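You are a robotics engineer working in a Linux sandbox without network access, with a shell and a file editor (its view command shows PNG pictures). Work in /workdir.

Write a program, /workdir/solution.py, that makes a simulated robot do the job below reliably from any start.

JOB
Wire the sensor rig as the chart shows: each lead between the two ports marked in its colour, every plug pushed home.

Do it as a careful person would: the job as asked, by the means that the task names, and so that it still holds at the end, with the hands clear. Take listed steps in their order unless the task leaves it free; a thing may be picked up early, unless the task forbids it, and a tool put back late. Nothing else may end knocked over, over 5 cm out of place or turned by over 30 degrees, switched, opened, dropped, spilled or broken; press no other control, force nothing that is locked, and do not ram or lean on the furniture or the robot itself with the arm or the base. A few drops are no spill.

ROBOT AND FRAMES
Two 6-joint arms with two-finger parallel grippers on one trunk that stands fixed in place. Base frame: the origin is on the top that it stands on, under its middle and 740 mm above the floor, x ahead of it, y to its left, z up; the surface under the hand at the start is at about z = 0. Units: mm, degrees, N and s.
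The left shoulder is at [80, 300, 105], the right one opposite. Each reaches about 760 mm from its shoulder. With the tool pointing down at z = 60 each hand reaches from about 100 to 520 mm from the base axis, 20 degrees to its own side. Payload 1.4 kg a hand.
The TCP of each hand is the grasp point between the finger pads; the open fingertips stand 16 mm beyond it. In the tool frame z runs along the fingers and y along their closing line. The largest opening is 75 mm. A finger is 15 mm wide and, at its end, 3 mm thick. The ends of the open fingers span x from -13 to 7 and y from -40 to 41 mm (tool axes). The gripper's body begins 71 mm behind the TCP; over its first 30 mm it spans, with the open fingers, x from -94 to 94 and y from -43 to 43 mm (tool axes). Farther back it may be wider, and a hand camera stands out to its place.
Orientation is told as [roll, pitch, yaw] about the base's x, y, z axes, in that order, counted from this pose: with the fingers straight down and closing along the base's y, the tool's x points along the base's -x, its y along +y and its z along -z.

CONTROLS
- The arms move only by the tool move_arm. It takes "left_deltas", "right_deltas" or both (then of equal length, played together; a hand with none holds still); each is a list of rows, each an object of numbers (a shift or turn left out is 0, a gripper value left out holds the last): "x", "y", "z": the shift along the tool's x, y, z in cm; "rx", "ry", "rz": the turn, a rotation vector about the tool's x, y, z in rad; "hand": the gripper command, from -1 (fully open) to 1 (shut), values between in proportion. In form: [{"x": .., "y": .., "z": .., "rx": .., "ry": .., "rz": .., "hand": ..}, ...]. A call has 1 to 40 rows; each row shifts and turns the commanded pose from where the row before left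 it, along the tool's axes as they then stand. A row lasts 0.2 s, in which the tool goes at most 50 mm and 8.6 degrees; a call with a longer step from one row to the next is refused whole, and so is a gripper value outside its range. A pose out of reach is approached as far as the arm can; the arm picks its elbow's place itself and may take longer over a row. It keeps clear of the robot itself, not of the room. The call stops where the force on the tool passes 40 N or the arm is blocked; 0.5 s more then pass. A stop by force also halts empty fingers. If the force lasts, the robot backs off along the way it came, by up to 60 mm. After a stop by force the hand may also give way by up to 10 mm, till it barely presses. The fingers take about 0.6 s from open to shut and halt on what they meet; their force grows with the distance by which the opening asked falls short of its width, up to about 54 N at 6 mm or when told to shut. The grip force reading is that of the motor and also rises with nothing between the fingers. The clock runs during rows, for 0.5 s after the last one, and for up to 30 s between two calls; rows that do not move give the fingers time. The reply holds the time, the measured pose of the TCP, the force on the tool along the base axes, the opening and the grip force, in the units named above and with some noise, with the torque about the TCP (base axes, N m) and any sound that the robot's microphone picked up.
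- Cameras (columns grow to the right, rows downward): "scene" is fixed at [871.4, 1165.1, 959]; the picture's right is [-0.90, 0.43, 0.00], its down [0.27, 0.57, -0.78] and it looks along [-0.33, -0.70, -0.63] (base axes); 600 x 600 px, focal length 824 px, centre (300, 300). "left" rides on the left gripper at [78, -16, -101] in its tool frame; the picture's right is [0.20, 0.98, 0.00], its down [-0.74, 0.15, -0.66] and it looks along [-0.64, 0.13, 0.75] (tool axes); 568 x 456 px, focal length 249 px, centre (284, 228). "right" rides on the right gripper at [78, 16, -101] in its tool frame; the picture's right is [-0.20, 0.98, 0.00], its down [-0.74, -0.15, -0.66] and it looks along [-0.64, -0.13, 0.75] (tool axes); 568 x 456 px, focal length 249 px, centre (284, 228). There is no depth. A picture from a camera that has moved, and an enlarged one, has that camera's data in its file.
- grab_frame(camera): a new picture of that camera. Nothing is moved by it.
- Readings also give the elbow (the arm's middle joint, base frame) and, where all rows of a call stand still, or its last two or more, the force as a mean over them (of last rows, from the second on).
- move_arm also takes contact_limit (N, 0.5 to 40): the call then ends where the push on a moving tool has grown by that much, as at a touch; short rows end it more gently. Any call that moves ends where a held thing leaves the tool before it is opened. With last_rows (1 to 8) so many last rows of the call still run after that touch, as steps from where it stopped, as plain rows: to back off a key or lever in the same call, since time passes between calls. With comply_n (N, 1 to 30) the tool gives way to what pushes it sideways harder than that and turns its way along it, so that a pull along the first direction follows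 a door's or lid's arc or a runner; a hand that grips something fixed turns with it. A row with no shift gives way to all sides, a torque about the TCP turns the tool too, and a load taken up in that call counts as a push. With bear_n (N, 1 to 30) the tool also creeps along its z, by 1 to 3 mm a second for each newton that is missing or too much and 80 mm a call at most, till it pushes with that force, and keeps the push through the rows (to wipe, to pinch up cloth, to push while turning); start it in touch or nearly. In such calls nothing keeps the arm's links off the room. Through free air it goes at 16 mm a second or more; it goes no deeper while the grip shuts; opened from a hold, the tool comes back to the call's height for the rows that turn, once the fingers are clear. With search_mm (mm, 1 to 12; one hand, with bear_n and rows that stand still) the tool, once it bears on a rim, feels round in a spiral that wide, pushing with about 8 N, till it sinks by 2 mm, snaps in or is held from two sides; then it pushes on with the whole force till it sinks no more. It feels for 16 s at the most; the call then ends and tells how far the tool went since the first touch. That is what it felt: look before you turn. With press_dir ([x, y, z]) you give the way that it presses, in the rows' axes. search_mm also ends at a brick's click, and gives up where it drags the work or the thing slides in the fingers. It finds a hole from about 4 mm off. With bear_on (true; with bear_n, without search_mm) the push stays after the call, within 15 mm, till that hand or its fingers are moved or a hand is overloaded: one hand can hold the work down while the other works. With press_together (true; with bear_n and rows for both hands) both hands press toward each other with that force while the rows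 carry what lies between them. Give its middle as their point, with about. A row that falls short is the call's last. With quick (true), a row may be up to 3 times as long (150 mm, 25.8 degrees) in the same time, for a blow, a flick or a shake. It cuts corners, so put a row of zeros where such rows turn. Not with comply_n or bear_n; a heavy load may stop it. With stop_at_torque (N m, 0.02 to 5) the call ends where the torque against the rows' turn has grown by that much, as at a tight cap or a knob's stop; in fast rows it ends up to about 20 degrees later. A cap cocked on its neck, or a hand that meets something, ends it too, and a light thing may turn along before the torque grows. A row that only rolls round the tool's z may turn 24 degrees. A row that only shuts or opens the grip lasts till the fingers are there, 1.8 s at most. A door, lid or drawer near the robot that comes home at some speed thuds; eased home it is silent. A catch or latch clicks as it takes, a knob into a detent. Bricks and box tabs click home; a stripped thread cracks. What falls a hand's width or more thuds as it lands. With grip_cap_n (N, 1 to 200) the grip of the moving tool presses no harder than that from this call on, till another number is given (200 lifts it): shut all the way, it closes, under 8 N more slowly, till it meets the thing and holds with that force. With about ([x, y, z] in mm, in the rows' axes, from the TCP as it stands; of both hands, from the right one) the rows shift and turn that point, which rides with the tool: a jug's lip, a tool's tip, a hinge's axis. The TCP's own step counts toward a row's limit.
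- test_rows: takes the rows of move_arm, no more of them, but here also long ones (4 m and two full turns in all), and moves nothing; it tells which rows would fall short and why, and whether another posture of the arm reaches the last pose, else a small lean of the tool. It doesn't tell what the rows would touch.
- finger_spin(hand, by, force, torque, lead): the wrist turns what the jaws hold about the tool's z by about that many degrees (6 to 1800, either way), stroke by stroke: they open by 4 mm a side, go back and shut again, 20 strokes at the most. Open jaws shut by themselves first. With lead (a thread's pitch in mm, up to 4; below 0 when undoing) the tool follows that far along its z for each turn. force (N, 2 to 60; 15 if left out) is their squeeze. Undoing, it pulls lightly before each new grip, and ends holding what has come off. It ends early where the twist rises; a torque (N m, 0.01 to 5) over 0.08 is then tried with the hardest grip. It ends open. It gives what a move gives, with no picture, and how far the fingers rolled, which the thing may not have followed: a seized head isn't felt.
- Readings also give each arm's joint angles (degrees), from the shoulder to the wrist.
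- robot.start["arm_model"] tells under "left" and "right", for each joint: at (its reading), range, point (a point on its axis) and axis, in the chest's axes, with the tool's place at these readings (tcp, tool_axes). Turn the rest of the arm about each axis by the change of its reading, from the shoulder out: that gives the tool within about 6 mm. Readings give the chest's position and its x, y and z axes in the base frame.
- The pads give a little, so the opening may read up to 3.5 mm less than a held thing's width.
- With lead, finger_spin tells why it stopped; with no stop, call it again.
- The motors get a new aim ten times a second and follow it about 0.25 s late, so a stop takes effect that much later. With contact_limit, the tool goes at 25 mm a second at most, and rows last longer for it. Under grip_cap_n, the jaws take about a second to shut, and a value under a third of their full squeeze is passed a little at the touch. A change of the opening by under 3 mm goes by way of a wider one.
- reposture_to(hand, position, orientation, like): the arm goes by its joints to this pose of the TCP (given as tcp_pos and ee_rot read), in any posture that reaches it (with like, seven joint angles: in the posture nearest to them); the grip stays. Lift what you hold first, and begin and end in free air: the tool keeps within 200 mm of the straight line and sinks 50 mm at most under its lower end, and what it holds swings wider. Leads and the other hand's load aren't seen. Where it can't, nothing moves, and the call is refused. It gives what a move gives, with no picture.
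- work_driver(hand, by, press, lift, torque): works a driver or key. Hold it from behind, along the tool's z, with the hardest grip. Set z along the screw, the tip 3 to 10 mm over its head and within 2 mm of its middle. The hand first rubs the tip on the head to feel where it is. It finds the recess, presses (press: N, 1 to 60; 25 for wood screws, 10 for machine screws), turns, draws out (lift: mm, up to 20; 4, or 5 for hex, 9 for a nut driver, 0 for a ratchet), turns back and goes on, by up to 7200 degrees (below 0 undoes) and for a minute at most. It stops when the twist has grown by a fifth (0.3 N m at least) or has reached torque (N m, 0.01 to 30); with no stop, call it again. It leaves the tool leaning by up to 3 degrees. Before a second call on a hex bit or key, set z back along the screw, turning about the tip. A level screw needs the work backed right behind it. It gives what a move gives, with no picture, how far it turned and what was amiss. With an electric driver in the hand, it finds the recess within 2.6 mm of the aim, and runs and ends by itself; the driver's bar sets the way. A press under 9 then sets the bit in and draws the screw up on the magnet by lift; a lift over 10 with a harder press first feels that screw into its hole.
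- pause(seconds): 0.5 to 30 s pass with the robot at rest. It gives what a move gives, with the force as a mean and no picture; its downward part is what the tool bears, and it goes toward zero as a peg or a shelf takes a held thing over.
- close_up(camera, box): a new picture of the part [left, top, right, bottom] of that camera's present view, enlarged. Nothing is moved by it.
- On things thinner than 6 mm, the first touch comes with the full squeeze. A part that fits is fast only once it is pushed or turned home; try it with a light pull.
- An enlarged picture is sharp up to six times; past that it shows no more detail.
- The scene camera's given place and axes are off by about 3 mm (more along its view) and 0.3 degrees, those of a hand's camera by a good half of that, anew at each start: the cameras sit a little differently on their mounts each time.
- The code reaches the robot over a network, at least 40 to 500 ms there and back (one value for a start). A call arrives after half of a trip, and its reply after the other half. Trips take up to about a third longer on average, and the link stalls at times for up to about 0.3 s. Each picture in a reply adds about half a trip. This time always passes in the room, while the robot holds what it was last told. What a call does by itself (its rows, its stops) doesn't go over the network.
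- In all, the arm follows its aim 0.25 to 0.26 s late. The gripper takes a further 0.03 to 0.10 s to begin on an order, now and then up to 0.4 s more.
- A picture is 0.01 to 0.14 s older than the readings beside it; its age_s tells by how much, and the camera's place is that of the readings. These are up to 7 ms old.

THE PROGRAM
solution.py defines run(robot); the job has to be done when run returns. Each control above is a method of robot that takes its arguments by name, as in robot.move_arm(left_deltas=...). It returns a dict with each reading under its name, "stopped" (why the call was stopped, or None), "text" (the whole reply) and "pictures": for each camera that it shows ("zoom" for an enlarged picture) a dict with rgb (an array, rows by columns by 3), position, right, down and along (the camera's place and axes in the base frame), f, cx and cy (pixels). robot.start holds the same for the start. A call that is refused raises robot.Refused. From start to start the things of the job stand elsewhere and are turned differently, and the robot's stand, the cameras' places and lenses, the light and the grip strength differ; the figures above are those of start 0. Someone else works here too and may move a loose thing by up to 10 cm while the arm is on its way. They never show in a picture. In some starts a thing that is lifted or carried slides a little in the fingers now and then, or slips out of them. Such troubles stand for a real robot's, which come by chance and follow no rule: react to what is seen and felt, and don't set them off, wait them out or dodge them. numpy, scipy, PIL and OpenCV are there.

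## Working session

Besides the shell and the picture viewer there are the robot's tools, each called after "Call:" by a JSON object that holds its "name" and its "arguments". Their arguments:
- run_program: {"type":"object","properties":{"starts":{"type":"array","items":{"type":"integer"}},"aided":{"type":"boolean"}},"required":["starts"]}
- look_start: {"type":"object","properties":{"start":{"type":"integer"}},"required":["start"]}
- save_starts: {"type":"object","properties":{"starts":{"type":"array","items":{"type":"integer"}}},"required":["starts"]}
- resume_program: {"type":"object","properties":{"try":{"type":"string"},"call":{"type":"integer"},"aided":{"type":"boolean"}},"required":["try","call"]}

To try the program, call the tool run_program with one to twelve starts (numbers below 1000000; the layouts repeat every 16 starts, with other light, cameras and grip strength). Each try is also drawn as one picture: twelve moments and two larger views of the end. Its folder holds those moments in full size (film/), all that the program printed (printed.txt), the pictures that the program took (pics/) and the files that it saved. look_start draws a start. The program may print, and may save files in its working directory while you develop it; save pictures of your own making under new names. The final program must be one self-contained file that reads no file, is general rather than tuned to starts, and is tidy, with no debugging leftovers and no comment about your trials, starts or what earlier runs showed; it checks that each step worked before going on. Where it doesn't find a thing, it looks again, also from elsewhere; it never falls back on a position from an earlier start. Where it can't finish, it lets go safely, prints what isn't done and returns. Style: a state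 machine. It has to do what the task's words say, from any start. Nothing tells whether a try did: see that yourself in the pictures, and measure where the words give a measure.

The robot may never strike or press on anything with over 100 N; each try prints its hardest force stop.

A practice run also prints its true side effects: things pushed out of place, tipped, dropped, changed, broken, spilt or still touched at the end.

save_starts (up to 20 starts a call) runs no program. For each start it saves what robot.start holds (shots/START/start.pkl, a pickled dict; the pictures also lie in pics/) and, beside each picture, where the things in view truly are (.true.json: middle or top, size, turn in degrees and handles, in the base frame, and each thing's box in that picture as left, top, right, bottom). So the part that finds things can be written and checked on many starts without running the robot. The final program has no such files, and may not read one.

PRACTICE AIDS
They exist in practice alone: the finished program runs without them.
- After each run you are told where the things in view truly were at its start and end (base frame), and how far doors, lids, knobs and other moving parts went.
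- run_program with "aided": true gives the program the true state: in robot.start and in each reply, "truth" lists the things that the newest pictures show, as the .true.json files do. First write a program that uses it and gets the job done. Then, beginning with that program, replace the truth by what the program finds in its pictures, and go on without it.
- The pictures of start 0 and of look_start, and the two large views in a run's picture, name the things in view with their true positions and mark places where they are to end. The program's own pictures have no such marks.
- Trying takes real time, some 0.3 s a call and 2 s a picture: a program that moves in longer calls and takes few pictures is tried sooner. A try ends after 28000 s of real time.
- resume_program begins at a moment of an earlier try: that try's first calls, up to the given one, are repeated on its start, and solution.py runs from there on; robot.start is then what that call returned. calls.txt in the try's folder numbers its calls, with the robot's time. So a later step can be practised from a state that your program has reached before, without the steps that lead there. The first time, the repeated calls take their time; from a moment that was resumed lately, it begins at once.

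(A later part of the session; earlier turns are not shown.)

```bash
cd /workdir; cat src/4_arm.py
```

```text
# -------------------------------------------------------------------- the arm

class Chain:
    """One arm's kinematics in the base frame, as its motors read it."""

    def __init__(self, model, chest):
        joints = [i for i, (low, high) in enumerate(model["range"]) if high > low]
        self.low, self.high = np.array(model["range"])[joints].T
        self.axes = unit(np.array(model["axis"])[joints])
        self.points = np.array(model["point"])[joints] + chest
        self.home = frame(Rotation.from_matrix(np.array(model["tool_axes"]).T).as_matrix(),
                          np.add(model["tcp"], chest))
        self.start = np.array(model["at"])[joints]
        self.home, self.axes, self.points = self.unfold(-self.start)
        self.wrist = np.array([self.points[5, 0], self.points[0, 1], self.points[5, 2]])

    def unfold(self, q):
        """The tool's pose, and each joint's axis and a point on it."""
        q = np.asarray(q, float)
        T, axes, points = frame(p=np.zeros(q.shape[:-1] + (3,))), [], []
        for i, (axis, point) in enumerate(zip(self.axes, self.points)):
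            axes.append(T[..., :3, :3] @ axis)
            points.append(T[..., :3, :3] @ point + T[..., :3, 3])
            K, angle = np.cross(np.eye(3), axis), np.radians(q[..., i, None, None])
            R = np.eye(3) + np.sin(angle) * K + (1 - np.cos(angle)) * (K @ K)
            T = T @ placed(R, point, point)
        return T @ self.home, np.stack(axes, -2), np.stack(points, -2)

    def forward(self, q):
        return self.unfold(q)[0]

    def inverse(self, T):
        """The left arm's joint angles for the pose; one that is too far gives a straight elbow."""
        moved = T @ invert(self.home)
        wrist = moved[..., :3, :3] @ self.wrist + moved[..., :3, 3] - self.points[0]
        swing = -azimuth(wrist)
        M = euler("Z", swing) @ moved[..., :3, :3]
        pitch = np.arctan2(-M[..., 0, 1], -M[..., 2, 1])
        shoulder, upper, fore, hand = np.diff([*self.points[:4], self.wrist], axis=0) @ [1j, 0, 1]
        span = wrist[..., 2] + 1j * np.hypot(wrist[..., 0], wrist[..., 1]) - shoulder - hand * np.exp(1j * pitch)
        cosine = (abs(span) ** 2 - abs(upper) ** 2 - abs(fore) ** 2) / (2 * abs(upper * fore))
        elbow = np.arccos(np.clip(cosine, -1, 1)) - np.angle(fore / upper)
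        lift = np.angle(span / (upper + fore * np.exp(1j * elbow)))
        rest = [lift, elbow, pitch - lift - elbow, np.arccos(np.clip(M[..., 1, 1], -1, 1)),
                np.arctan2(-M[..., 1, 0], M[..., 1, 2])]
        return wrap(np.stack([swing, *np.degrees(rest)], -1))

    def slack(self, q):
        """How far the joints are from their limits, and the elbow from being straight or folded."""
        elbow = np.minimum(q[..., 2] - STRAIGHT_ELBOW, FOLDED_ELBOW - q[..., 2])
        return np.minimum(np.minimum(q - self.low, self.high - q).min(-1), elbow)

    def within(self, q, margin=0.5):
        return np.clip(q, self.low + margin, self.high - margin)


STRAIGHT_ELBOW, FOLDED_ELBOW = 32.0, 141.0
JOINT_STIFFNESS = np.array([80.0, 80.0, 80.0, 10.0, 10.0, 10.0])
ROW_STEP, ROW_TURN, MAX_ROWS = 45.0, 8.2, 40
FULL_OPENING = 75.0
TOOL_DOWN = np.diag([-1.0, 1.0, -1.0])
LENS = np.array([78.0, -16.0, -101.0])
# How far the calibration may stray: the stand's pose, the joints' zeros, the camera's mount.
CALIBRATION_SPREAD = np.array([30, 30, 8, 1.2, 1.2, 10] + [1.2] * 5 + [2.0] + [1.5] * 3 + [0.25] * 3)


class Blocked(Exception):
    """The arm was stopped, or could not go where it was sent."""


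class Arm:
    """An arm that is moved in the rig's frame, as far as it has been calibrated to it."""

    def __init__(self, robot, side, sounds):
        self.robot, self.side, self.sounds = robot, side, sounds
        self.chain = Chain(robot.start["arm_model"][side], np.array(robot.start["chest position"]))
        self.note(robot.start)
        self.aim, self.goal, self.trim = self.read, self.q, np.zeros(3)
        self.mount = frame((invert(self.read) @ camera_pose(robot.start["pictures"][side]))[:3, :3], LENS)
        self.anchor(np.eye(4))

    # calibration

    def anchor(self, stand):
        """Start a calibration from this guess of the base frame's pose."""
        self.stand, self.errors, self.sightings = stand, np.zeros(len(CALIBRATION_SPREAD)), []

    def base(self, errors=None):
        return nudge((self.errors if errors is None else errors)[:6]) @ self.stand

    def tool(self, q=None, errors=None):
        errors = self.errors if errors is None else errors
        return self.base(errors) @ self.chain.forward((self.q if q is None else q) + errors[6:12])

    def lens(self, errors=None):
        """The hand camera's pose in the tool's frame."""
        return self.mount @ nudge((self.errors if errors is None else errors)[12:])

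    def learn(self, view, pixels):
        """Refit the calibration with ports that the hand camera sees from here."""
        self.sightings += [(self.q, PORTS[port], (pixel - view.centre) / view.focal)
                           for port, pixel in pixels.items()]
        q, ports, bearings = (np.array(column) for column in zip(*self.sightings))

        def misses(errors):
            cameras = self.tool(q, errors) @ self.lens(errors)
            local = np.einsum("nij,ni->nj", cameras[:, :3, :3], ports - cameras[:, :3, 3])
            return np.r_[(local[:, :2] - bearings * local[:, 2:]).ravel(), errors / CALIBRATION_SPREAD]

        self.errors = least_squares(misses, self.errors, loss="soft_l1", f_scale=1.5, ftol=1e-4).x

    def joints(self, T):
        return self.chain.inverse(invert(self.base()) @ T) - self.errors[6:12]

    def foot(self):
        return apply(self.base(), self.chain.points[0]) * [1, 1, 0]

    def wrist_motors(self, T):
        """Where the fourth and the fifth joint's motors are when the tool is at this pose."""
        return apply(self.base(), self.chain.unfold(self.joints(T))[2][..., 3:5, :])

    # motion

    def note(self, reply):
        rpy = reply[self.side + "_ee_rot"]
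        self.read = frame(euler("xyz", *rpy) @ TOOL_DOWN, reply[self.side + "_tcp_pos"])
        self.q = self.chain.inverse(self.read)
        self.opening = reply[self.side + "_opening"]

    def call(self, control, **arguments):
        """Use one of the robot's controls and note its reply."""
        try:
            reply = getattr(self.robot, control)(**arguments)
        except self.robot.Refused as refusal:
            raise Blocked from refusal
        self.note(reply)
        self.sounds.append(str(reply.get("heard", "")))
        blocked = reply["stopped"] or any("out of reach" in key for key in reply)
        if blocked or control == "reposture_to":
            self.aim, self.goal, self.trim = self.read, self.q, np.zeros(3)
        if blocked:
            raise Blocked

    def play(self, rows, **options):
        for first in range(0, len(rows), MAX_ROWS):
            self.call("move_arm", **{self.side + "_deltas": rows[first:first + MAX_ROWS]}, **options)

    def reposture(self, T):
        """Let the robot find its own way to the pose."""
        q = self.chain.within(self.joints(T))
        T = self.chain.forward(q)
        angles = Rotation.from_matrix(T[:3, :3] @ TOOL_DOWN).as_euler("xyz", degrees=True)
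        self.call("reposture_to", hand=self.side, position=T[:3, 3].tolist(), orientation=angles.tolist(),
                  like=np.insert(q, 2, 0.0).tolist())

    def follow(self, path, step=ROW_STEP, rest=0, lean=0.0, opening=None):
        """Go through these joint angles, with the commands beyond them by `lean`."""
        rows, last = [], self.aim
        for pose in shifted(self.chain.forward(self.chain.within(np.array(path) + lean)), self.trim):
            distance, angle = separation(last, pose)
            count = int(max(distance / step, angle / ROW_TURN)) + 1
            for part in between(last, pose, np.arange(1, count + 1) / count):
                change = invert(last) @ part
                values = np.r_[change[:3, 3] / 10, turn_vector(change[:3, :3])]
                rows.append(dict(zip(("x", "y", "z", "rx", "ry", "rz"), values.tolist())))
                last = part
        if opening is not None:
            rows[0]["hand"] = self.hand_value(opening)
        self.aim, self.goal = last, path[-1]
        self.play(rows + [{"x": 0.0}] * rest)

    def leaning(self, q, force, point):
        """What the soft joints' commands must add for a tool's point to press with this force."""
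        T, axes, points = self.chain.unfold(q)
        levers = np.cross(axes, apply(T, point) - points) / 1000
        return np.degrees(levers @ (self.base()[:3, :3].T @ force) / JOINT_STIFFNESS)

    def straight(self, start, T, step=ROW_STEP):
        distance, angle = separation(self.tool(start), T)
        count = int(max(distance / (0.95 * step), angle / (0.95 * ROW_TURN))) + 1
        poses = between(self.tool(start), T, np.arange(1, count + 1) / count)
        return list(self.chain.within(self.joints(poses)))

    def line(self, T, step=ROW_STEP, **options):
        self.follow(self.straight(self.goal, T, step), step, **options)

    def swing(self, start, end, height):
        """A way by the joints that keeps the tool above `height`."""
        fine = self.chain.forward(start + np.linspace(0, 1, 21)[:, None] * (end - start))
        distances, angles = np.array([separation(a, b) for a, b in zip(fine, fine[1:])]).T
        work = np.r_[0, np.cumsum(np.maximum(distances / ROW_STEP, angles / ROW_TURN) + 1e-6)]
        count = int(work[-1] / 0.92) + 1
        shares = np.interp(np.arange(1, count + 1) / count * work[-1], work, np.linspace(0, 1, 21))
        poses = self.tool(start + shares[:, None] * (end - start))
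        floor = min(height, self.tool(start)[2, 3], self.tool(end)[2, 3])
        poses[:, 2, 3] = np.maximum(poses[:, 2, 3], floor)
        return list(self.chain.within(self.joints(poses)))

    def raised(self, T, height, reach=1000.0):
        """Joint angles for the pose lifted to `height`, drawn in to `reach` or as far as the arm needs."""
        inward = (self.foot() - T[:3, 3]) * [1, 1, 0]
        insets = np.arange(0, 200, 10)[:, None] + max(np.linalg.norm(inward) - reach, 0)
        q = self.joints(shifted(T, max(height - T[2, 3], 0) * UP + insets * unit(inward)))
        return self.chain.within(q[np.argmax(q[:, 2] > STRAIGHT_ELBOW + 2)], 2.0)

    def settle(self, tolerance, tries=2):
        """Work off what the soft joints lack of their goal."""
        for _ in range(tries):
            lack = (self.chain.forward(self.goal) - self.read)[:3, 3]
            if np.linalg.norm(lack) < tolerance:
                break
            if np.linalg.norm(lack) < 8.0:
                self.trim = np.clip(self.trim + 0.7 * lack, -6.0, 6.0)
            self.follow([self.goal])

    def seek(self, force, width):
        """Feel round for the hole under the held thing and push it in; True if that came to an end."""
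        try:
            self.play([{"x": 0.0}], bear_n=force, search_mm=width, press_dir=(-self.tool()[2, :3]).tolist())
        except Blocked:
            return True
        return False

    def press(self, growth):
        """Push down until the force has grown by this much; the push ends with the stop."""
        try:
            for limit in (growth, 1.0, 0.5):
                self.play([dict(zip("xyz", (-0.4 * self.tool()[2, :3]).tolist()))] * 12, contact_limit=limit)
        except Blocked:
            return
        self.reposture(self.tool())

    @staticmethod
    def hand_value(opening):
        return float(np.clip(1 - 2 * opening / FULL_OPENING, -1, 1))

    def grip(self, opening, cap=None):
        options = {} if cap is None else {"grip_cap_n": cap}
        self.play([{"hand": self.hand_value(opening)}], **options)


TABLE_STEP = 4.0
TABLE = np.stack(np.meshgrid(np.arange(-460, 461, TABLE_STEP), np.arange(-360, 201, TABLE_STEP), [3.0]), -1)[:, :, 0]


class Eyes:
    """The scene camera and the working hand's camera."""

    def __init__(self, robot, arm):
        self.robot, self.arm = robot, arm
        self.first = {name: robot.start["pictures"][name] for name in ("scene", arm.side)}
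        self.gains = {name: white_balance(picture["rgb"]) for name, picture in self.first.items()}
        self.scene_pose = None
        self.table = np.zeros(TABLE.shape[:2], np.uint8)

    def view_of(self, camera, picture):
        if camera == "scene":
            pose = self.arm.base() @ camera_pose(picture) if self.scene_pose is None else self.scene_pose
        else:
            self.arm.q = self.arm.chain.inverse(camera_pose(picture) @ invert(self.arm.mount))
            pose = self.arm.tool() @ self.arm.lens()
        rgb = cv2.transform(np.asarray(picture["rgb"]), np.diag(self.gains[camera]))
        return View(rgb, pose, picture["f"], (picture["cx"] - 0.5, picture["cy"] - 0.5))

    def field(self, camera):
        """What the camera covers from where it is now, without taking a picture."""
        picture = self.first[camera]
        if camera == "scene":
            return self.view_of(camera, picture)
        return View(picture["rgb"], self.arm.tool() @ self.arm.lens(), picture["f"],
                    (picture["cx"] - 0.5, picture["cy"] - 0.5))

    def noted(self, view):
        """Enter what the view shows in the map of the table."""
        if len(self.arm.sightings) >= 20:
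            labels = view.labels_at(TABLE, TABLE_STEP / 2)
            self.table = np.where(labels > 0, labels, self.table)
        return view

    def free_table(self, points):
        """How far bare table has been seen all round these points."""
        room = cv2.distanceTransform((self.table == BARE).astype(np.uint8), cv2.DIST_L2, 5)
        return TABLE_STEP * at_pixels(room, (points - TABLE[0, 0])[..., :2] / TABLE_STEP)

    def look(self, camera):
        return self.noted(self.view_of(camera, self.robot.grab_frame(camera=camera)["pictures"][camera]))

    def look_at(self, camera, point, radius):
        """An enlarged view of what lies within `radius` of the point."""
        field = self.field(camera)
        share = np.clip(2 * radius * field.scale(point) / field.size.min(), 1 / 6, 1)
        size = np.round(share * field.size)
        corner = np.clip(np.round(field.project(point) - size / 2), 0, field.size - size)
        reply = self.robot.close_up(camera=camera, box=[*corner.tolist(), *(corner + size).tolist()])
        return self.noted(self.view_of(camera, reply["pictures"]["zoom"]))
```

```bash
cd /workdir; cat src/5_plan.py
```

```text
# ------------------------------------------------------------------- planning

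Grasp = namedtuple("Grasp", "pose above opening cost usable")
Stroke = namedtuple("Stroke", "site outside poses pivot tip contact push")

CABLE_REACH = 310.0
GRASP_TILT, GRASP_SLIDE = 5.0, -6.0
# The plug's lean from upright before and after a push against a wall, and the tool's highest tilt.
FIRST_LEAN, LAST_LEAN, LAST_TILT = 56.0, 8.0, 0.0
MOTOR_RADIUS = 58.0
# Side walls of the rig that a plug can be turned against: (x, y, azimuth into the wall).
WALLS = [(-153, -78, 0), (153, -78, 180), (-153, -66, 0), (153, -66, 180),
         (-149, 72, 0), (149, 72, 180), (-108, -33, -90), (0, -33, -90), (108, -33, -90)]


def hand_spheres(opening):
    """The hand, its camera and the wrist as spheres (x, y, z, radius) in the tool's frame."""
    finger = np.array([(-11.5, 14.5, 1.5), (-3, 14.5, 1.5), (5.5, 14.5, 1.5), (4.5, 6, 3), (-5, 6, 3),
                       (-19, 6, 3), (3, -5, 5), (-13, -5, 5), (-31, -4, 4), (1, -20, 8), (-22, -20, 8),
                       (-50, -19, 6), (-2, -42, 12), (-36, -42, 12), (-69, -36, 8), (-88, -52, 10)])
    spheres = [(x, side * (opening / 2 + r), z, r) for side in (-1, 1) for x, z, r in finger]
    spheres += [(x, y, -78, 22) for x in (-72, -44, -16) for y in (-22, 22)]
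    return np.array(spheres + [(*LENS, 21), (40, -10, -112, 10), (-44, 0, -120, 35), (-44, 0, -166, 62)])


class Room:
    """What stands round the arm, and the plans that keep clear of it."""

    def __init__(self, arm):
        self.arm = arm
        self.chart = None
        self.standing = {}

    def columns(self):
        """Round things as (foot, radius, height, lean): the robot's own parts, and plugs in ports."""
        foot, base = self.arm.foot(), self.arm.base()
        post, other_foot = base[:3, 3], apply(base, self.arm.chain.points[0] * [1, -1, 0])
        own = [(foot, 72.0, 120.0, 0.0), (foot, 48.0, 170.0, 0.0), (other_foot, 85.0, 900.0, 0.0),
               (post, 54.0, 75.0, 0.0), (post + 19 * base[:3, 0], 30.0, 900.0, -0.315 * base[:3, 0])]
        return own + [(PORTS[port], PORT_KINDS[port].width / 2, TOP + BODY + SLEEVE + 4, 0.0)
                      for port in self.standing]

    def distance(self, points):
        distances = [points[..., 2]] + [box_distance(points, block) for block in BLOCKS]
        for foot, radius, height, lean in self.columns():
            aside = np.linalg.norm((points - foot - lean * points[..., 2:])[..., :2], axis=-1) - radius
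            over = points[..., 2] - height
            distances.append(np.where(over > 0, np.hypot(np.maximum(aside, 0), over), aside))
        if self.chart is None:
            distances.append(190.0 - points[..., 1])
        else:
            sheet = np.array([[*-CHART_HALF, -120], [*CHART_HALF, 4]])
            distances.append(box_distance(apply(invert(self.chart), points), sheet))
        return np.min(distances, 0)

    def clearance(self, T, opening):
        """The gap between the hand, at each of these poses, and everything else."""
        spheres = hand_spheres(opening)
        centres = np.einsum("...ij,mj->...mi", T[..., :3, :3], spheres[:, :3]) + T[..., None, :3, 3]
        return np.minimum((self.distance(centres) - spheres[:, 3]).min(-1),
                          self.distance(self.arm.wrist_motors(T)).min(-1) - MOTOR_RADIUS)

    def slack(self, T):
        return self.arm.chain.slack(self.arm.joints(T))

    def route(self, T, height):
        """Joint angles up to `height`, across and down to the pose; drawn in where room is short."""
        arm, ways = self.arm, []
        for reach in (1000.0, 420.0, 340.0):
            up, over = arm.raised(arm.tool(arm.goal), height, reach), arm.raised(T, height, reach)
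            across = arm.swing(up, over, height)
            ways.append((min(self.clearance(arm.tool(np.array(across)), arm.opening).min(), 12) + reach / 500,
                         arm.straight(arm.goal, arm.tool(up)) + across + arm.straight(over, T)))
        return max(ways, key=lambda way: way[0])[1]

    def inward(self, place):
        return azimuth(self.arm.foot() - place)

    def viewpoint(self, target, distance=230.0, slew=0.0, tilt=None, lowest=125.0):
        """A pose from which the hand camera sees the target, clear of the fingers."""
        slews, tilts, distances = np.array(list(product(
            range(-90, 91, 15), range(-70, 31, 5), range(150, 460, 20))), float).T
        R = tool_axes(self.inward(target) + slews, tilts)
        sight = R @ unit([-0.32, 0.065, 1.0])
        poses = frame(R, target - distances[:, None] * sight - R @ LENS)
        slant = np.degrees(np.arccos(-sight[:, 2])) / 4 if tilt is None else abs(tilts - tilt)
        costs = slant + abs(distances - distance) / 8 + abs(slews - slew) / 3
        usable = np.nonzero((self.slack(poses) > 3) & (poses[:, 2, 3] > lowest))[0]
        usable = usable[np.argsort(costs[usable])][:400]
        clear = usable[self.clearance(poses[usable], FULL_OPENING) > 15]
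        return poses[clear[0]] if len(clear) else None

    def grasp(self, plug, kind, refused=()):
        """The best way to take a lying plug; it is `usable` if the plug can be turned from it."""
        flips, skews, tilts, rolls, slides = np.array(list(product(
            (0, 180), (0, 12, -12, 24, -24, 36, -36), range(-45, 26, 5),
            (0, 10, -10, 20, -20), (0, -5, 5))), float).T
        axis = plug[:3, 0]
        level = euler("ZY", azimuth(axis), -np.degrees(np.arcsin(axis[2])))
        width, roll = kind.width, 0.0
        if kind is USB:
            roll = np.degrees(np.arctan2(plug[:3, 1] @ level[:, 2], plug[:3, 1] @ level[:, 1]))
            on_edge = abs(wrap(2 * roll)) > 100
            width, roll = kind.thickness if on_edge else kind.width, wrap(2 * (roll + 90 * on_edge)) / 2
        R = level @ euler("X", rolls) @ tool_axes(flips + skews, tilts)
        poses = placed(R, PINCH, plug[:3, 3] + (GRASP_SLIDE + slides[:, None]) * axis)
        underside = (kind.thickness + kind.width - width) / 2
        depth = (level[:, 2] @ R) @ (FINGERTIP - PINCH).T
        sink = np.maximum(depth.min(1) + underside + 0.5, -6) * np.cos(np.radians(rolls)) ** 2
        poses = shifted(poses, -sink[:, None] * level[:, 2])
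        lift = unit(UP - R[:, :, 1] * R[:, 2:, 1])
        aboves = shifted(poses, 35 * lift)
        usable = (flips == 0) & (tilts >= -5) & (abs(rolls - roll) < 15)
        costs = (0.4 * abs(tilts - GRASP_TILT) + 0.9 * abs(skews) + 0.8 * abs(rolls - roll) + 1.5 * abs(slides)
                 + 30 * ~usable + 10 * (flips > 0))
        for pose in refused:
            costs += 40 * (np.sum(R * pose[:3, :3], (1, 2)) > 2.9)
        reachable = np.nonzero((self.slack(poses) > 2.5) & (self.slack(aboves) > 0))[0]
        best = None
        for chunk in np.array_split(reachable[np.argsort(costs[reachable])], len(reachable) // 200 + 1):
            if not len(chunk) or best is not None and best.cost < costs[chunk[0]]:
                break
            for gap in (8.0, 4.5):
                room = np.min([self.clearance(shifted(poses[chunk], up * lift[chunk]), width + 2 * gap)
                               for up in (7, 20, 35)], 0)
                total = costs[chunk] + 2 * (8 - gap) + 5 * np.maximum(5 - room, 0) + 1000 * (room < 0.5)
                i = chunk[np.argmin(total)]
                if total.min() < (1000 if best is None else best.cost):
                    best = Grasp(poses[i], aboves[i], width + 2 * gap, total.min(), bool(usable[i]))
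        return best

    def stroke(self, held, kind, tether, refused):
        """A push against a wall that swings the held plug toward the fingers' direction."""
        axis, angle = held[:3, 0], plug_angle(held)
        pivot = held[:3, 3] + axis * np.clip((PINCH - held[:3, 3]) @ axis, -13, 13)
        tip = apply(held, tip_of(kind))
        lever = np.linalg.norm(tip - pivot)
        sites, skews, first_leans, heights, run_ups = np.array(list(product(
            range(len(WALLS)), (0, 12, -12, 24, -24), FIRST_LEAN + np.array([0, -8, 6]), (15, 19, 24), (65, 30)))).T
        sites = sites.astype(int)
        xs, ys, intos = np.array(WALLS, float)[sites].T
        tilts = np.clip(first_leans - angle, -44, LAST_TILT)
        leans = np.radians(np.linspace(angle + tilts, LAST_LEAN, 5))[..., None]
        contacts = np.stack([xs, ys, heights], -1) - heading(intos) * (kind.rim[0] / 2 - 1)
        places = contacts + lever * (np.cos(leans) * UP - np.sin(leans) * heading(intos + skews))
        places[0] -= 10 * heading(intos)
        poses = placed(tool_axes(intos + skews, tilts), pivot, places)
        outside = shifted(poses[0], run_ups[:, None] * (0.45 * UP - heading(intos + skews)))
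        room = self.clearance(np.array([outside, poses[0], poses[2]]), self.arm.opening).min(0)
        costs = (np.linalg.norm(places[0] - self.arm.tool()[:3, 3], axis=-1) / 12 + 0.4 * abs(skews)
                 + 0.8 * abs(first_leans - FIRST_LEAN) + heights + 3 * np.maximum(7 - room, 0) - run_ups / 4
                 + 6 * np.sum(sites[:, None] == refused, -1) + 30 * (intos == -90) + 6 * (ys > 0)
                 + 1000 * ((room < 0) | (np.minimum(self.slack(poses).min(0), self.slack(outside)) < 2)))
        if tether is not None:
            costs += np.maximum(np.linalg.norm(places[0] - tether, axis=-1) - CABLE_REACH + 40, 0)
        i = np.argmin(costs)
        if costs[i] > 900:
            return None
        return Stroke(sites[i], outside[i], poses[:, i], pivot, tip, contacts[i], heading(intos[i]))

    def seating(self, held, kind, port):
        """The tool's pose that puts the held plug home in the port with the least twist, or None."""
        spins = np.arange(0, 360, 180.0 if kind is USB else 7.5)
        poses = np.array([seated(port, spin) for spin in spins]) @ invert(held)
        room = self.clearance(shifted(poses, 4 * UP), self.arm.opening + 10)
        slack = np.minimum(self.slack(poses), self.slack(shifted(poses, (kind.tip + 15) * UP)))
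        twists = wrap(azimuth(poses[:, :3, 0]) - azimuth(self.arm.tool(self.arm.goal)[:3, 0]))
        costs = (abs(twists) / 8 + 2 * np.maximum(10 - room, 0) + np.maximum(10 - slack, 0)
                 + 1000 * ((slack < 1) | (room < -2)))
        return poses[np.argmin(costs)] if costs.min() < 1000 else None

    def lay_down(self, held, kind, tether, refused):
        """A pose that lays the held plug on free table, where it can be taken well."""
        here = self.arm.tool() @ held
        xs, ys, slews = np.array(list(product(range(-380, 381, 20), range(-260, 121, 20),
                                              range(-80, 81, 20))), float).T
        places = np.stack([xs, ys, np.full_like(xs, kind.thickness / 2 + 3)], -1)
        facings = self.inward(places) + slews
        angle = plug_angle(held)
        R = tool_axes(facings + 180 * (angle < 0), np.clip(np.sign(angle) * 90 - angle, -45, 25))
        poses = placed(R, held[:3, 3], places)
        lowest = poses[:, 2:3, :3] @ np.vstack([FINGERTIP, *(apply(held, part) for part in PARTS[kind])]).T
        poses = shifted(poses, (1 - lowest.min(-1) - poses[:, 2:3, 3]) * UP)
        retakes = [placed(tool_axes(facings + slip, 8.0), PINCH, places) for slip in (-25, 25)]
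        ways = places - here[:3, 3]
        costs = (np.linalg.norm(ways, axis=1) / 10 + abs(wrap(facings - azimuth(here[:3, 0]))) / 5
                 + abs(wrap(facings - azimuth(ways))) / 10 + abs(slews) / 10)
        for place in refused:
            costs += 30 * (np.linalg.norm(places - place, axis=1) < 50)
        if tether is not None:
            spans = np.linalg.norm(places - tether, axis=1)
            costs += (np.maximum(spans - CABLE_REACH + 40, 0) + np.maximum(230 - spans, 0) / 4
                      + abs(wrap(facings - azimuth(places - tether))) / 3)
        good = (self.slack(poses) > 3) & (self.slack(retakes[0]) > 4) & (self.slack(retakes[1]) > 4)
        good &= (box_distance(places, PLATE) > 45) & (self.distance(places + 60 * UP) > 55)
        for i in np.nonzero(good)[0][np.argsort(costs[good])][:200]:
            if min(self.clearance(shifted(T[i], 12 * UP), 30.0) for T in (poses, *retakes)) > 6:
                return poses[i]
        return None
```

```bash
cd /workdir; cat src/6_job.py
```

```text
# -------------------------------------------------------------------- the job

CARRY_HEIGHT = 190.0
FIRM, LIGHT = 60.0, 1.0
TURN_TORQUE = 95.0
UPRIGHT, STEEPEST = (-10.0, 19.0), 102.0
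# The joint angles through which the right arm is put away.
PARKING = [(25, -20, 105, 75, 90, 0), (25, -35, 85, 15, 90, 0), (25, -18, 45, -10, 90, 0)]
# Places to look at, in turn, for a plug that the scene camera doesn't show.
SEARCH_PLACES = np.array([(-260, -90, 0), (-270, 60, 0), (250, -90, 0), (260, 60, 0), (-90, -170, 0),
                          (60, -150, 0), (-70, 20, 0), (80, 20, 0), (-420, -20, 0), (400, 20, 0),
                          (-260, -240, 0)], float)
# Views of the rig for the calibration: (x of the aim, slew, tilt).
CALIBRATION_VIEWS = [(90, -60, -25), (100, -15, 5), (60, 55, -10), (-70, 70, -25), (-110, 20, 0), (-60, -45, -10)]
# Each try at a port: the side from which the tip sweeps cables away first, and a shift toward the camera.
APPROACHES = [(None, 0.0), (90, 0.0), (-90, 3.0), (180, -3.0), (0, 0.0)]
SEATING_FORCE = 24.0


class Job:
    """The state machine: each state is a method that returns the next state."""

    def __init__(self, robot):
        self.robot, self.sounds = robot, []
        self.arm = Arm(robot, "left", self.sounds)
        self.eyes = Eyes(robot, self.arm)
        self.room = Room(self.arm)
        self.wiring = {}
        self.colour = self.port = self.plug = self.held = self.hint = None
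        self.setbacks, self.refused = {}, {}
        self.blockings = self.misses = self.stalls = 0

    def run(self):
        state = self.prepare
        while state is not None:
            state = self.step(state)

    def step(self, state):
        try:
            return state()
        except Blocked:
            self.blockings += 1
            return self.back_off if self.blockings < 40 else self.give_up

    # helpers

    @property
    def kind(self):
        return PORT_KINDS[self.port]

    @property
    def tether(self):
        """Where the lead's other end is plugged in, if it is."""
        ports = [port for port in self.wiring[self.colour] if port in self.room.standing]
        return PORTS[ports[0]] if ports else None

    def heard(self, sound):
        return any(sound in words for words in self.sounds)

    def open_ports(self):
        return [(colour, port) for colour, ports in self.wiring.items()
                for port in ports if port not in self.room.standing]

    def setback(self, state):
        """Go on with `state`, unless this lead has used up its tries for now."""
        self.setbacks[self.colour] = self.setbacks.get(self.colour, 0) + 1
        return state if self.setbacks[self.colour] % 12 else self.put_aside

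    def go(self, T, height=CARRY_HEIGHT, **options):
        self.arm.trim = np.zeros(3)
        self.arm.follow(self.room.route(T, height), **options)

    def same_side(self, T):
        """Whether the hand can get to this pose without passing over the rig."""
        way = np.linspace(self.arm.tool()[:3, 3], T[:3, 3], 10) * [1, 1, 0]
        return box_distance(way, PLATE).min() > 10

    def visit(self, target, **wishes):
        pose = self.room.viewpoint(np.asarray(target, float), **wishes)
        if pose is not None:
            self.go(pose, CARRY_HEIGHT if self.room.standing else min(150.0, pose[2, 3]), rest=1)
        return pose is not None

    def paint(self, view):
        """Where the lead's paint shows; UNSURE where the chart or the rig could mislead."""
        mask = paint_map(view.rgb, self.colour)
        sheet = corners(np.array([[*-CHART_HALF - 6, 0], [*CHART_HALF + 6, 1]]))
        others = [apply(self.room.chart, sheet)]
        if self.colour == "red":
            others.append(corners(AMPLIFIER + [[-3], [3]]))
        for port, colour in self.room.standing.items():
            if colour == self.colour:
                others.append(PORTS[port] + corners(np.array([(-11, -11, -2), (11, 11, BODY + SLEEVE)])))
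        for points in others:
            mask[hull_mask(view, points) & (mask > 0)] = UNSURE
        return mask

    def holding(self):
        kind = self.kind
        return kind.thickness - 3.5 < self.arm.opening < kind.width + 3.0

    def see_held(self, spread, ahead=0.0):
        """Measure how the plug sits in the hand; returns the view, or None if the plug isn't there."""
        if not self.holding():
            return None
        aim = apply(self.arm.tool() @ self.held, [(self.kind.tip + ahead) / 2 - 8, 0, 0])
        view = self.eyes.look_at(self.arm.side, aim, 30 + (self.kind.tip + ahead) / 2)
        fit = fit_held_plug(view, paint_map(view.rgb, self.colour, 10), self.kind, self.arm.tool(),
                            self.held, np.array(spread))
        if fit.quality < 0.4:
            return None
        self.held = fit.pose
        return view

    def next_for_held(self):
        """The state that suits the way the plug sits in the hand."""
        angle = plug_angle(self.held)
        if self.upright():
            return self.line_up
        return self.turn if 0 < angle < STEEPEST else self.lay_down

    def upright(self, leeway=0.0):
        """Whether the held plug is near enough to the fingers' direction; a stiff one may be less so."""
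        return UPRIGHT[0] - leeway < plug_angle(self.held) < UPRIGHT[1] + leeway + 6 * min(self.stalls, 3)

    # states: getting to know the place

    def prepare(self):
        """Stretch the right arm straight up, out of the way."""
        spare = Arm(self.robot, "right", self.sounds)
        stops = np.vstack([spare.chain.start, PARKING])
        try:
            spare.follow([q for start, end in zip(stops, stops[1:]) for q in np.linspace(start, end, 14)[1:]])
        except Blocked:
            print("The right arm could not be parked.")
        return self.find_rig

    def find_rig(self):
        arm = self.arm
        for (out, tilt), facing in product(((220, -10), (190, -6), (300, -18)), (-35.0, -55.0, -10.0, 25.0)):
            T = frame(tool_axes(facing + 180, tilt), arm.foot() + out * heading(facing) + 180 * UP)
            up = arm.raised(arm.tool(), 150.0)
            arm.follow([up] + arm.swing(up, arm.joints(T), 150.0), rest=1, opening=FULL_OPENING)
            view = self.eyes.look(arm.side)
            for rig in rig_guesses(view):
                rough = view.moved(invert(rig) @ view.pose)
                pixels = find_ports(rough, 22.0)
                if len(pixels) >= 4:
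                    pixels = find_ports(refit_camera(rough, pixels), 6.0)
                if len(pixels) >= 7:
                    arm.anchor(invert(rig))
                    arm.learn(view, pixels)
                    return self.calibrate
        print("Not done: the rig was not found.")
        return None

    def calibrate(self):
        """Look at the ports from several postures, to learn where the hand truly is."""
        for x, slew, tilt in CALIBRATION_VIEWS:
            if self.visit((x, 0, TOP), distance=190, slew=slew, tilt=tilt):
                view = self.eyes.look(self.arm.side)
                pixels = find_ports(view, 16.0)
                if len(pixels) >= 4:
                    pixels = find_ports(refit_camera(view, pixels), 3.0)
                if len(pixels) >= 5:
                    self.arm.learn(view, pixels)
        if len(self.arm.sightings) < 30:
            print("Not done: the rig's ports were not seen well enough.")
            return None
        return self.study_chart

    def study_chart(self):
        self.visit(SEARCH_PLACES[-1])
        view = self.eyes.look_at("scene", np.zeros(3), 190)
        pixels = find_ports(view, 20.0)
        if len(pixels) >= 5:
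            self.eyes.scene_pose = refit_camera(view, pixels, 6.0).pose
        for slew in (None, -30, 0, -60, 30, -15):
            middle = (chart_pose(CHART_GUESS) if self.room.chart is None else self.room.chart)[:3, 3]
            if slew is None or self.visit(middle, distance=380, slew=slew, tilt=-65):
                view = self.eyes.look_at("scene" if slew is None else self.arm.side, middle, 330)
                sheet = find_chart(view)
                if sheet is not None:
                    self.room.chart, self.wiring = sheet, read_chart(view, sheet) or {}
                if self.wiring:
                    return self.choose
        print("Not done: the chart could not be read.")
        return None

    # states: one plug

    def choose(self):
        """Take up the next open port: a lead's second end first, then lead by lead."""
        todo = [(colour, port) for colour, port in self.open_ports() if self.setbacks.get(colour, 0) < 36]
        if not todo:
            return self.finish
        self.colour, self.port = min(todo, key=lambda entry: (
            self.setbacks.get(entry[0], 0) // 12,
            not any(port in self.room.standing for port in self.wiring[entry[0]]),
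            ORDER.index(entry[0])))
        self.refused = {"grasp": [], "wall": [], "place": []}
        return self.search

    def loose_plugs(self, camera, view):
        """Each loose plug of the lead's colour that the view shows, measured in an enlarged view."""
        spots = thick_spots(view, self.paint(view), self.kind)
        spots = [spot for spot in spots if box_distance(spot, PLATE) < 380 and spot[1] < 330]
        if self.hint is not None:
            spots.sort(key=lambda spot: np.linalg.norm(spot - self.hint) > 60)
        for spot in spots[:4]:
            close = self.eyes.look_at(camera, spot, 50)
            fit = fit_loose_plug(close, self.paint(close), self.kind, spot)
            if fit.quality > 0.5:
                yield fit.pose

    def views_for_search(self):
        hint = self.hint if self.hint is not None else self.tether
        if self.hint is not None and self.visit(self.hint):
            yield self.arm.side, self.eyes.look(self.arm.side)
        yield "scene", self.eyes.look_at("scene", np.array([0.0, -40.0, 0.0]), 370)
        hint = PORTS[self.wiring[self.colour]].mean(0) if hint is None else hint
        for place in sorted(SEARCH_PLACES, key=lambda place: np.linalg.norm(place - hint)):
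            if self.visit(place):
                yield self.arm.side, self.eyes.look(self.arm.side)

    def search(self):
        hinted = self.hint is not None
        for camera, view in self.views_for_search():
            best = None
            for plug in self.loose_plugs(camera, view):
                grasp = self.room.grasp(plug, self.kind, self.refused["grasp"])
                if grasp is None:
                    continue
                # The farther plug goes first: the other one then swings round toward the robot.
                cost = grasp.cost - 1.2 * np.linalg.norm(plug[:3, 3] - self.arm.foot())
                if best is None or cost < best[0]:
                    best = cost, plug
                if self.tether is not None or hinted:
                    break
            if best is not None:
                self.plug, self.hint = best[1], None
                if self.tether is None:
                    self.port = min(self.wiring[self.colour],
                                    key=lambda port: np.linalg.norm(PORTS[port] - self.plug[:3, 3]))
                return self.pick
        return self.put_aside

    def pick(self):
        arm, kind = self.arm, self.kind
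        grasp = self.room.grasp(self.plug, kind, self.refused["grasp"])
        if grasp is None:
            return self.setback(self.search)
        self.hint = self.plug[:3, 3]
        for _ in range(3):
            near = np.linalg.norm(self.hint - arm.tool()[:3, 3]) < 90
            self.go(grasp.above, grasp.above[2, 3] + 25 if near else CARRY_HEIGHT, rest=1, opening=grasp.opening)
            view = self.eyes.look_at(arm.side, self.plug[:3, 3], 48)
            fit = fit_loose_plug(view, self.paint(view), kind, self.plug[:3, 3])
            previous, grasp = grasp, fit.quality > 0.45 and self.room.grasp(fit.pose, kind, self.refused["grasp"])
            if not grasp:
                return self.setback(self.search)
            self.plug = fit.pose
            distance, angle = separation(previous.pose, grasp.pose)
            if distance < 25 and angle < 25:
                break
        self.refused["grasp"].append(grasp.pose)
        path = arm.straight(arm.goal, between(grasp.above, grasp.pose, [0.5])[0])
        arm.follow(path + arm.straight(path[-1], grasp.pose, 8.0), rest=1, opening=grasp.opening)
        arm.settle(1.5, 1)
        held = invert(arm.tool()) @ self.plug
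        arm.grip(0.0, FIRM)
        if self.holding():
            self.held, self.misses, self.stalls = self.squared(held), 0, 0
            arm.line(grasp.above, 25.0, rest=1)
            if self.holding() and (not 0 < plug_angle(self.held) < STEEPEST or self.see_held((1.5, 2, 1, 1))):
                self.refused["grasp"].pop()
                self.hint = None
                return self.next_for_held()
            arm.line(shifted(grasp.pose, 5 * UP), 25.0)
        self.held = None
        arm.grip(grasp.opening)
        arm.line(grasp.above)
        return self.setback(self.search)

    def squared(self, held):
        """The plug's pose once the pads have lined it up between them."""
        across = self.kind is USB and self.arm.opening < (USB.width + USB.thickness) / 2 - 1
        return frame(euler("YX", plug_angle(held) - 90, 90 * across), held[:3, 3] * [1, 0, 1])

    def lay_down(self):
        """Lay the plug where it can be taken with the camera's side toward its tip."""
        arm = self.arm
        pose = self.room.lay_down(self.held, self.kind, self.tether, self.refused["place"])
        if pose is not None:
            self.hint = (pose @ self.held)[:3, 3]
            self.refused["place"].append(self.hint)
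            self.go(shifted(pose, 15 * UP), 90.0 if self.same_side(pose) else CARRY_HEIGHT)
            arm.line(pose, 8.0)
        plug = arm.tool() @ self.held
        self.plug, self.held = frame(euler("Z", azimuth(plug[:3, 0])), plug[:3, 3] * [1, 1, 0] + 6 * UP), None
        arm.grip(self.kind.width + 14)
        arm.line(shifted(arm.tool(arm.goal), 50 * UP))
        return self.setback(self.pick)

    def turn(self):
        """Push the plug's tip against a wall in a light grip, so that it swings toward upright."""
        arm, angle = self.arm, plug_angle(self.held)
        stroke = self.room.stroke(self.held, self.kind, self.tether, self.refused["wall"])
        if stroke is None:
            return self.lay_down
        if separation(stroke.outside, arm.tool())[0] < 60:
            arm.line(stroke.outside)
        else:
            self.go(stroke.outside, 110.0 if self.same_side(stroke.outside) else CARRY_HEIGHT)
        arm.line(stroke.poses[0], 20.0, rest=1)
        arm.settle(2.5)
        if not self.holding():
            return self.lost
        arm.grip(0.0, LIGHT)
        lever, path = np.linalg.norm(stroke.tip - stroke.pivot), list(arm.joints(stroke.poses))
        force = TURN_TORQUE * (1 + 0.4 * min(self.stalls, 3)) / lever
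        leans = [share * arm.leaning(q, force * stroke.push, stroke.tip) for share, q in zip((0, 1, 1, 1, 1), path)]
        arm.follow(path, 6.0, rest=1, lean=np.array(leans))
        arm.grip(0.0, FIRM)
        gap = (stroke.contact - apply(arm.tool(), stroke.pivot)) @ stroke.push + 0.8 * force
        turned = np.degrees(np.arcsin(np.clip(gap / lever, 0.1, 1)) - np.arcsin(arm.tool()[2, 0]))
        self.held = placed(euler("Y", min(turned - angle, 0)), stroke.pivot, stroke.pivot) @ self.held
        arm.line(shifted(stroke.outside, 10 * UP), 25.0, rest=1)
        if self.see_held((14, 4, 4, 1)) is None:
            return self.lost
        if self.upright() or plug_angle(self.held) < angle - 20:
            return self.next_for_held()
        self.stalls += 1
        self.refused["wall"].append(stroke.site)
        return self.setback(self.next_for_held())

    def lost(self):
        """The plug has left the grip, or sits in it so that it can't be made out."""
        if self.arm.opening > 2.0:
            return self.lay_down
        self.hint, self.held = self.arm.tool()[:3, 3] * [1, 1, 0], None
        self.arm.grip(30.0, FIRM)
        return self.setback(self.search)

    def line_up(self):
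        """Hold the plug upright over its port, and correct its place by what the hand camera sees."""
        arm, kind, port = self.arm, self.kind, self.port
        home = self.room.seating(self.held, kind, port)
        if home is None or self.misses >= len(APPROACHES) or self.misses and overhang(self.held) < 8:
            return self.setback(self.lay_down)
        hover = shifted(home, (kind.tip + 14) * UP)
        if separation(arm.tool(), hover)[0] < 40 + kind.tip and self.misses:
            arm.line(hover, 20.0, rest=1)
        else:
            self.go(hover, rest=1)
        view = self.see_held((5, 3, 2, 0.7), 16)
        if view is None:
            return self.lost
        if not self.upright(6.0):
            return self.setback(self.next_for_held())
        home = self.room.seating(self.held, kind, port)
        if home is None or overhang(self.held) < 2:
            return self.setback(self.lay_down)
        for place, likeness in port_sightings(view, port, 6.0)[:1]:
            sight, offset = unit(place - view.pose[:3, 3]), place - PORTS[port]
            home = shifted(home, (offset - sight * (offset @ sight)) * (likeness > 0.6))
        side, ahead = APPROACHES[self.misses]
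        facing = azimuth(home[:3, 0])
        over = shifted(home, (kind.tip + 3) * UP + ahead * heading(facing))
        stops = [] if side is None else [shifted(over, out * heading(facing + side) + up * UP)
                                         for out, up in ((14, 6), (14, -1), (-7, -1))]
        path = [arm.goal]
        for stop in stops + [over]:
            path += arm.straight(path[-1], stop, 8.0)
        arm.follow(path[1:], 8.0)
        arm.settle(1.0)
        return self.push

    def push(self):
        """Feel the plug into the port and press until it snaps home."""
        arm = self.arm

        def inside():
            return apply(arm.tool() @ self.held, tip_of(self.kind))[2] < TOP - 4.5

        self.sounds.clear()
        if not arm.seek(SEATING_FORCE, 5.0):
            arm.press(12.0 if inside() and not self.heard("snap") else 1.0)
        if inside() and not self.heard("snap"):
            arm.press(SEATING_FORCE + 4)
        if self.heard("snap") and not self.heard("pop"):
            return self.release
        self.misses += 1
        arm.line(shifted(arm.tool(), (self.kind.tip + 10) * UP), 15.0)
        return self.line_up

    def release(self):
        arm = self.arm
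        arm.grip(arm.opening + 14)
        arm.line(shifted(arm.tool(arm.goal), 70 * UP), 30.0)
        self.room.standing[self.port] = self.colour
        self.held = self.hint = None
        return self.choose

    def back_off(self):
        """Get clear after a stop, and take the work up again."""
        arm = self.arm
        try:
            ways = shifted(arm.tool(), 40 * UP + np.vstack([np.zeros(3), 30 * heading(np.arange(0, 360, 45))]))
            arm.line(ways[np.argmax(np.minimum(self.room.clearance(ways, arm.opening), 15))], 20.0)
            arm.follow(arm.straight(arm.goal, arm.tool(arm.raised(arm.tool(), 120.0, 400.0))))
        except Blocked:
            arm.reposture(arm.tool(arm.raised(frame(tool_axes(self.room.inward(arm.tool()[:3, 3]), -15.0),
                                                    arm.tool()[:3, 3]), CARRY_HEIGHT, 300.0)))
        if not self.wiring:
            return self.find_rig if not arm.sightings else self.study_chart
        if self.held is None:
            arm.grip(30.0, FIRM)
            return self.setback(self.search)
        arm.grip(0.0, FIRM)
        return self.lost if self.see_held((20, 7, 6, 1)) is None else self.setback(self.next_for_held())

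    def put_aside(self):
        """Leave this lead for now, with the hand empty."""
        self.setbacks[self.colour] = (self.setbacks.get(self.colour, 0) + 11) // 12 * 12 or 12
        if self.held is not None:
            self.lay_down()
        self.hint = None
        return self.choose

    def finish(self):
        self.visit(SEARCH_PLACES[-1])
        return self.report

    def give_up(self):
        try:
            self.arm.grip(FULL_OPENING / 2)
        except Blocked:
            print("The hand could not be opened.")
        return self.report

    def report(self):
        for colour, port in self.open_ports():
            print(f"Not done: the {colour} plug is not home in port {port + 1}.")
        return None


ORDER = ["red", "green", "yellow", "orange", "blue", "purple"]


def run(robot):
    Job(robot).run()
```

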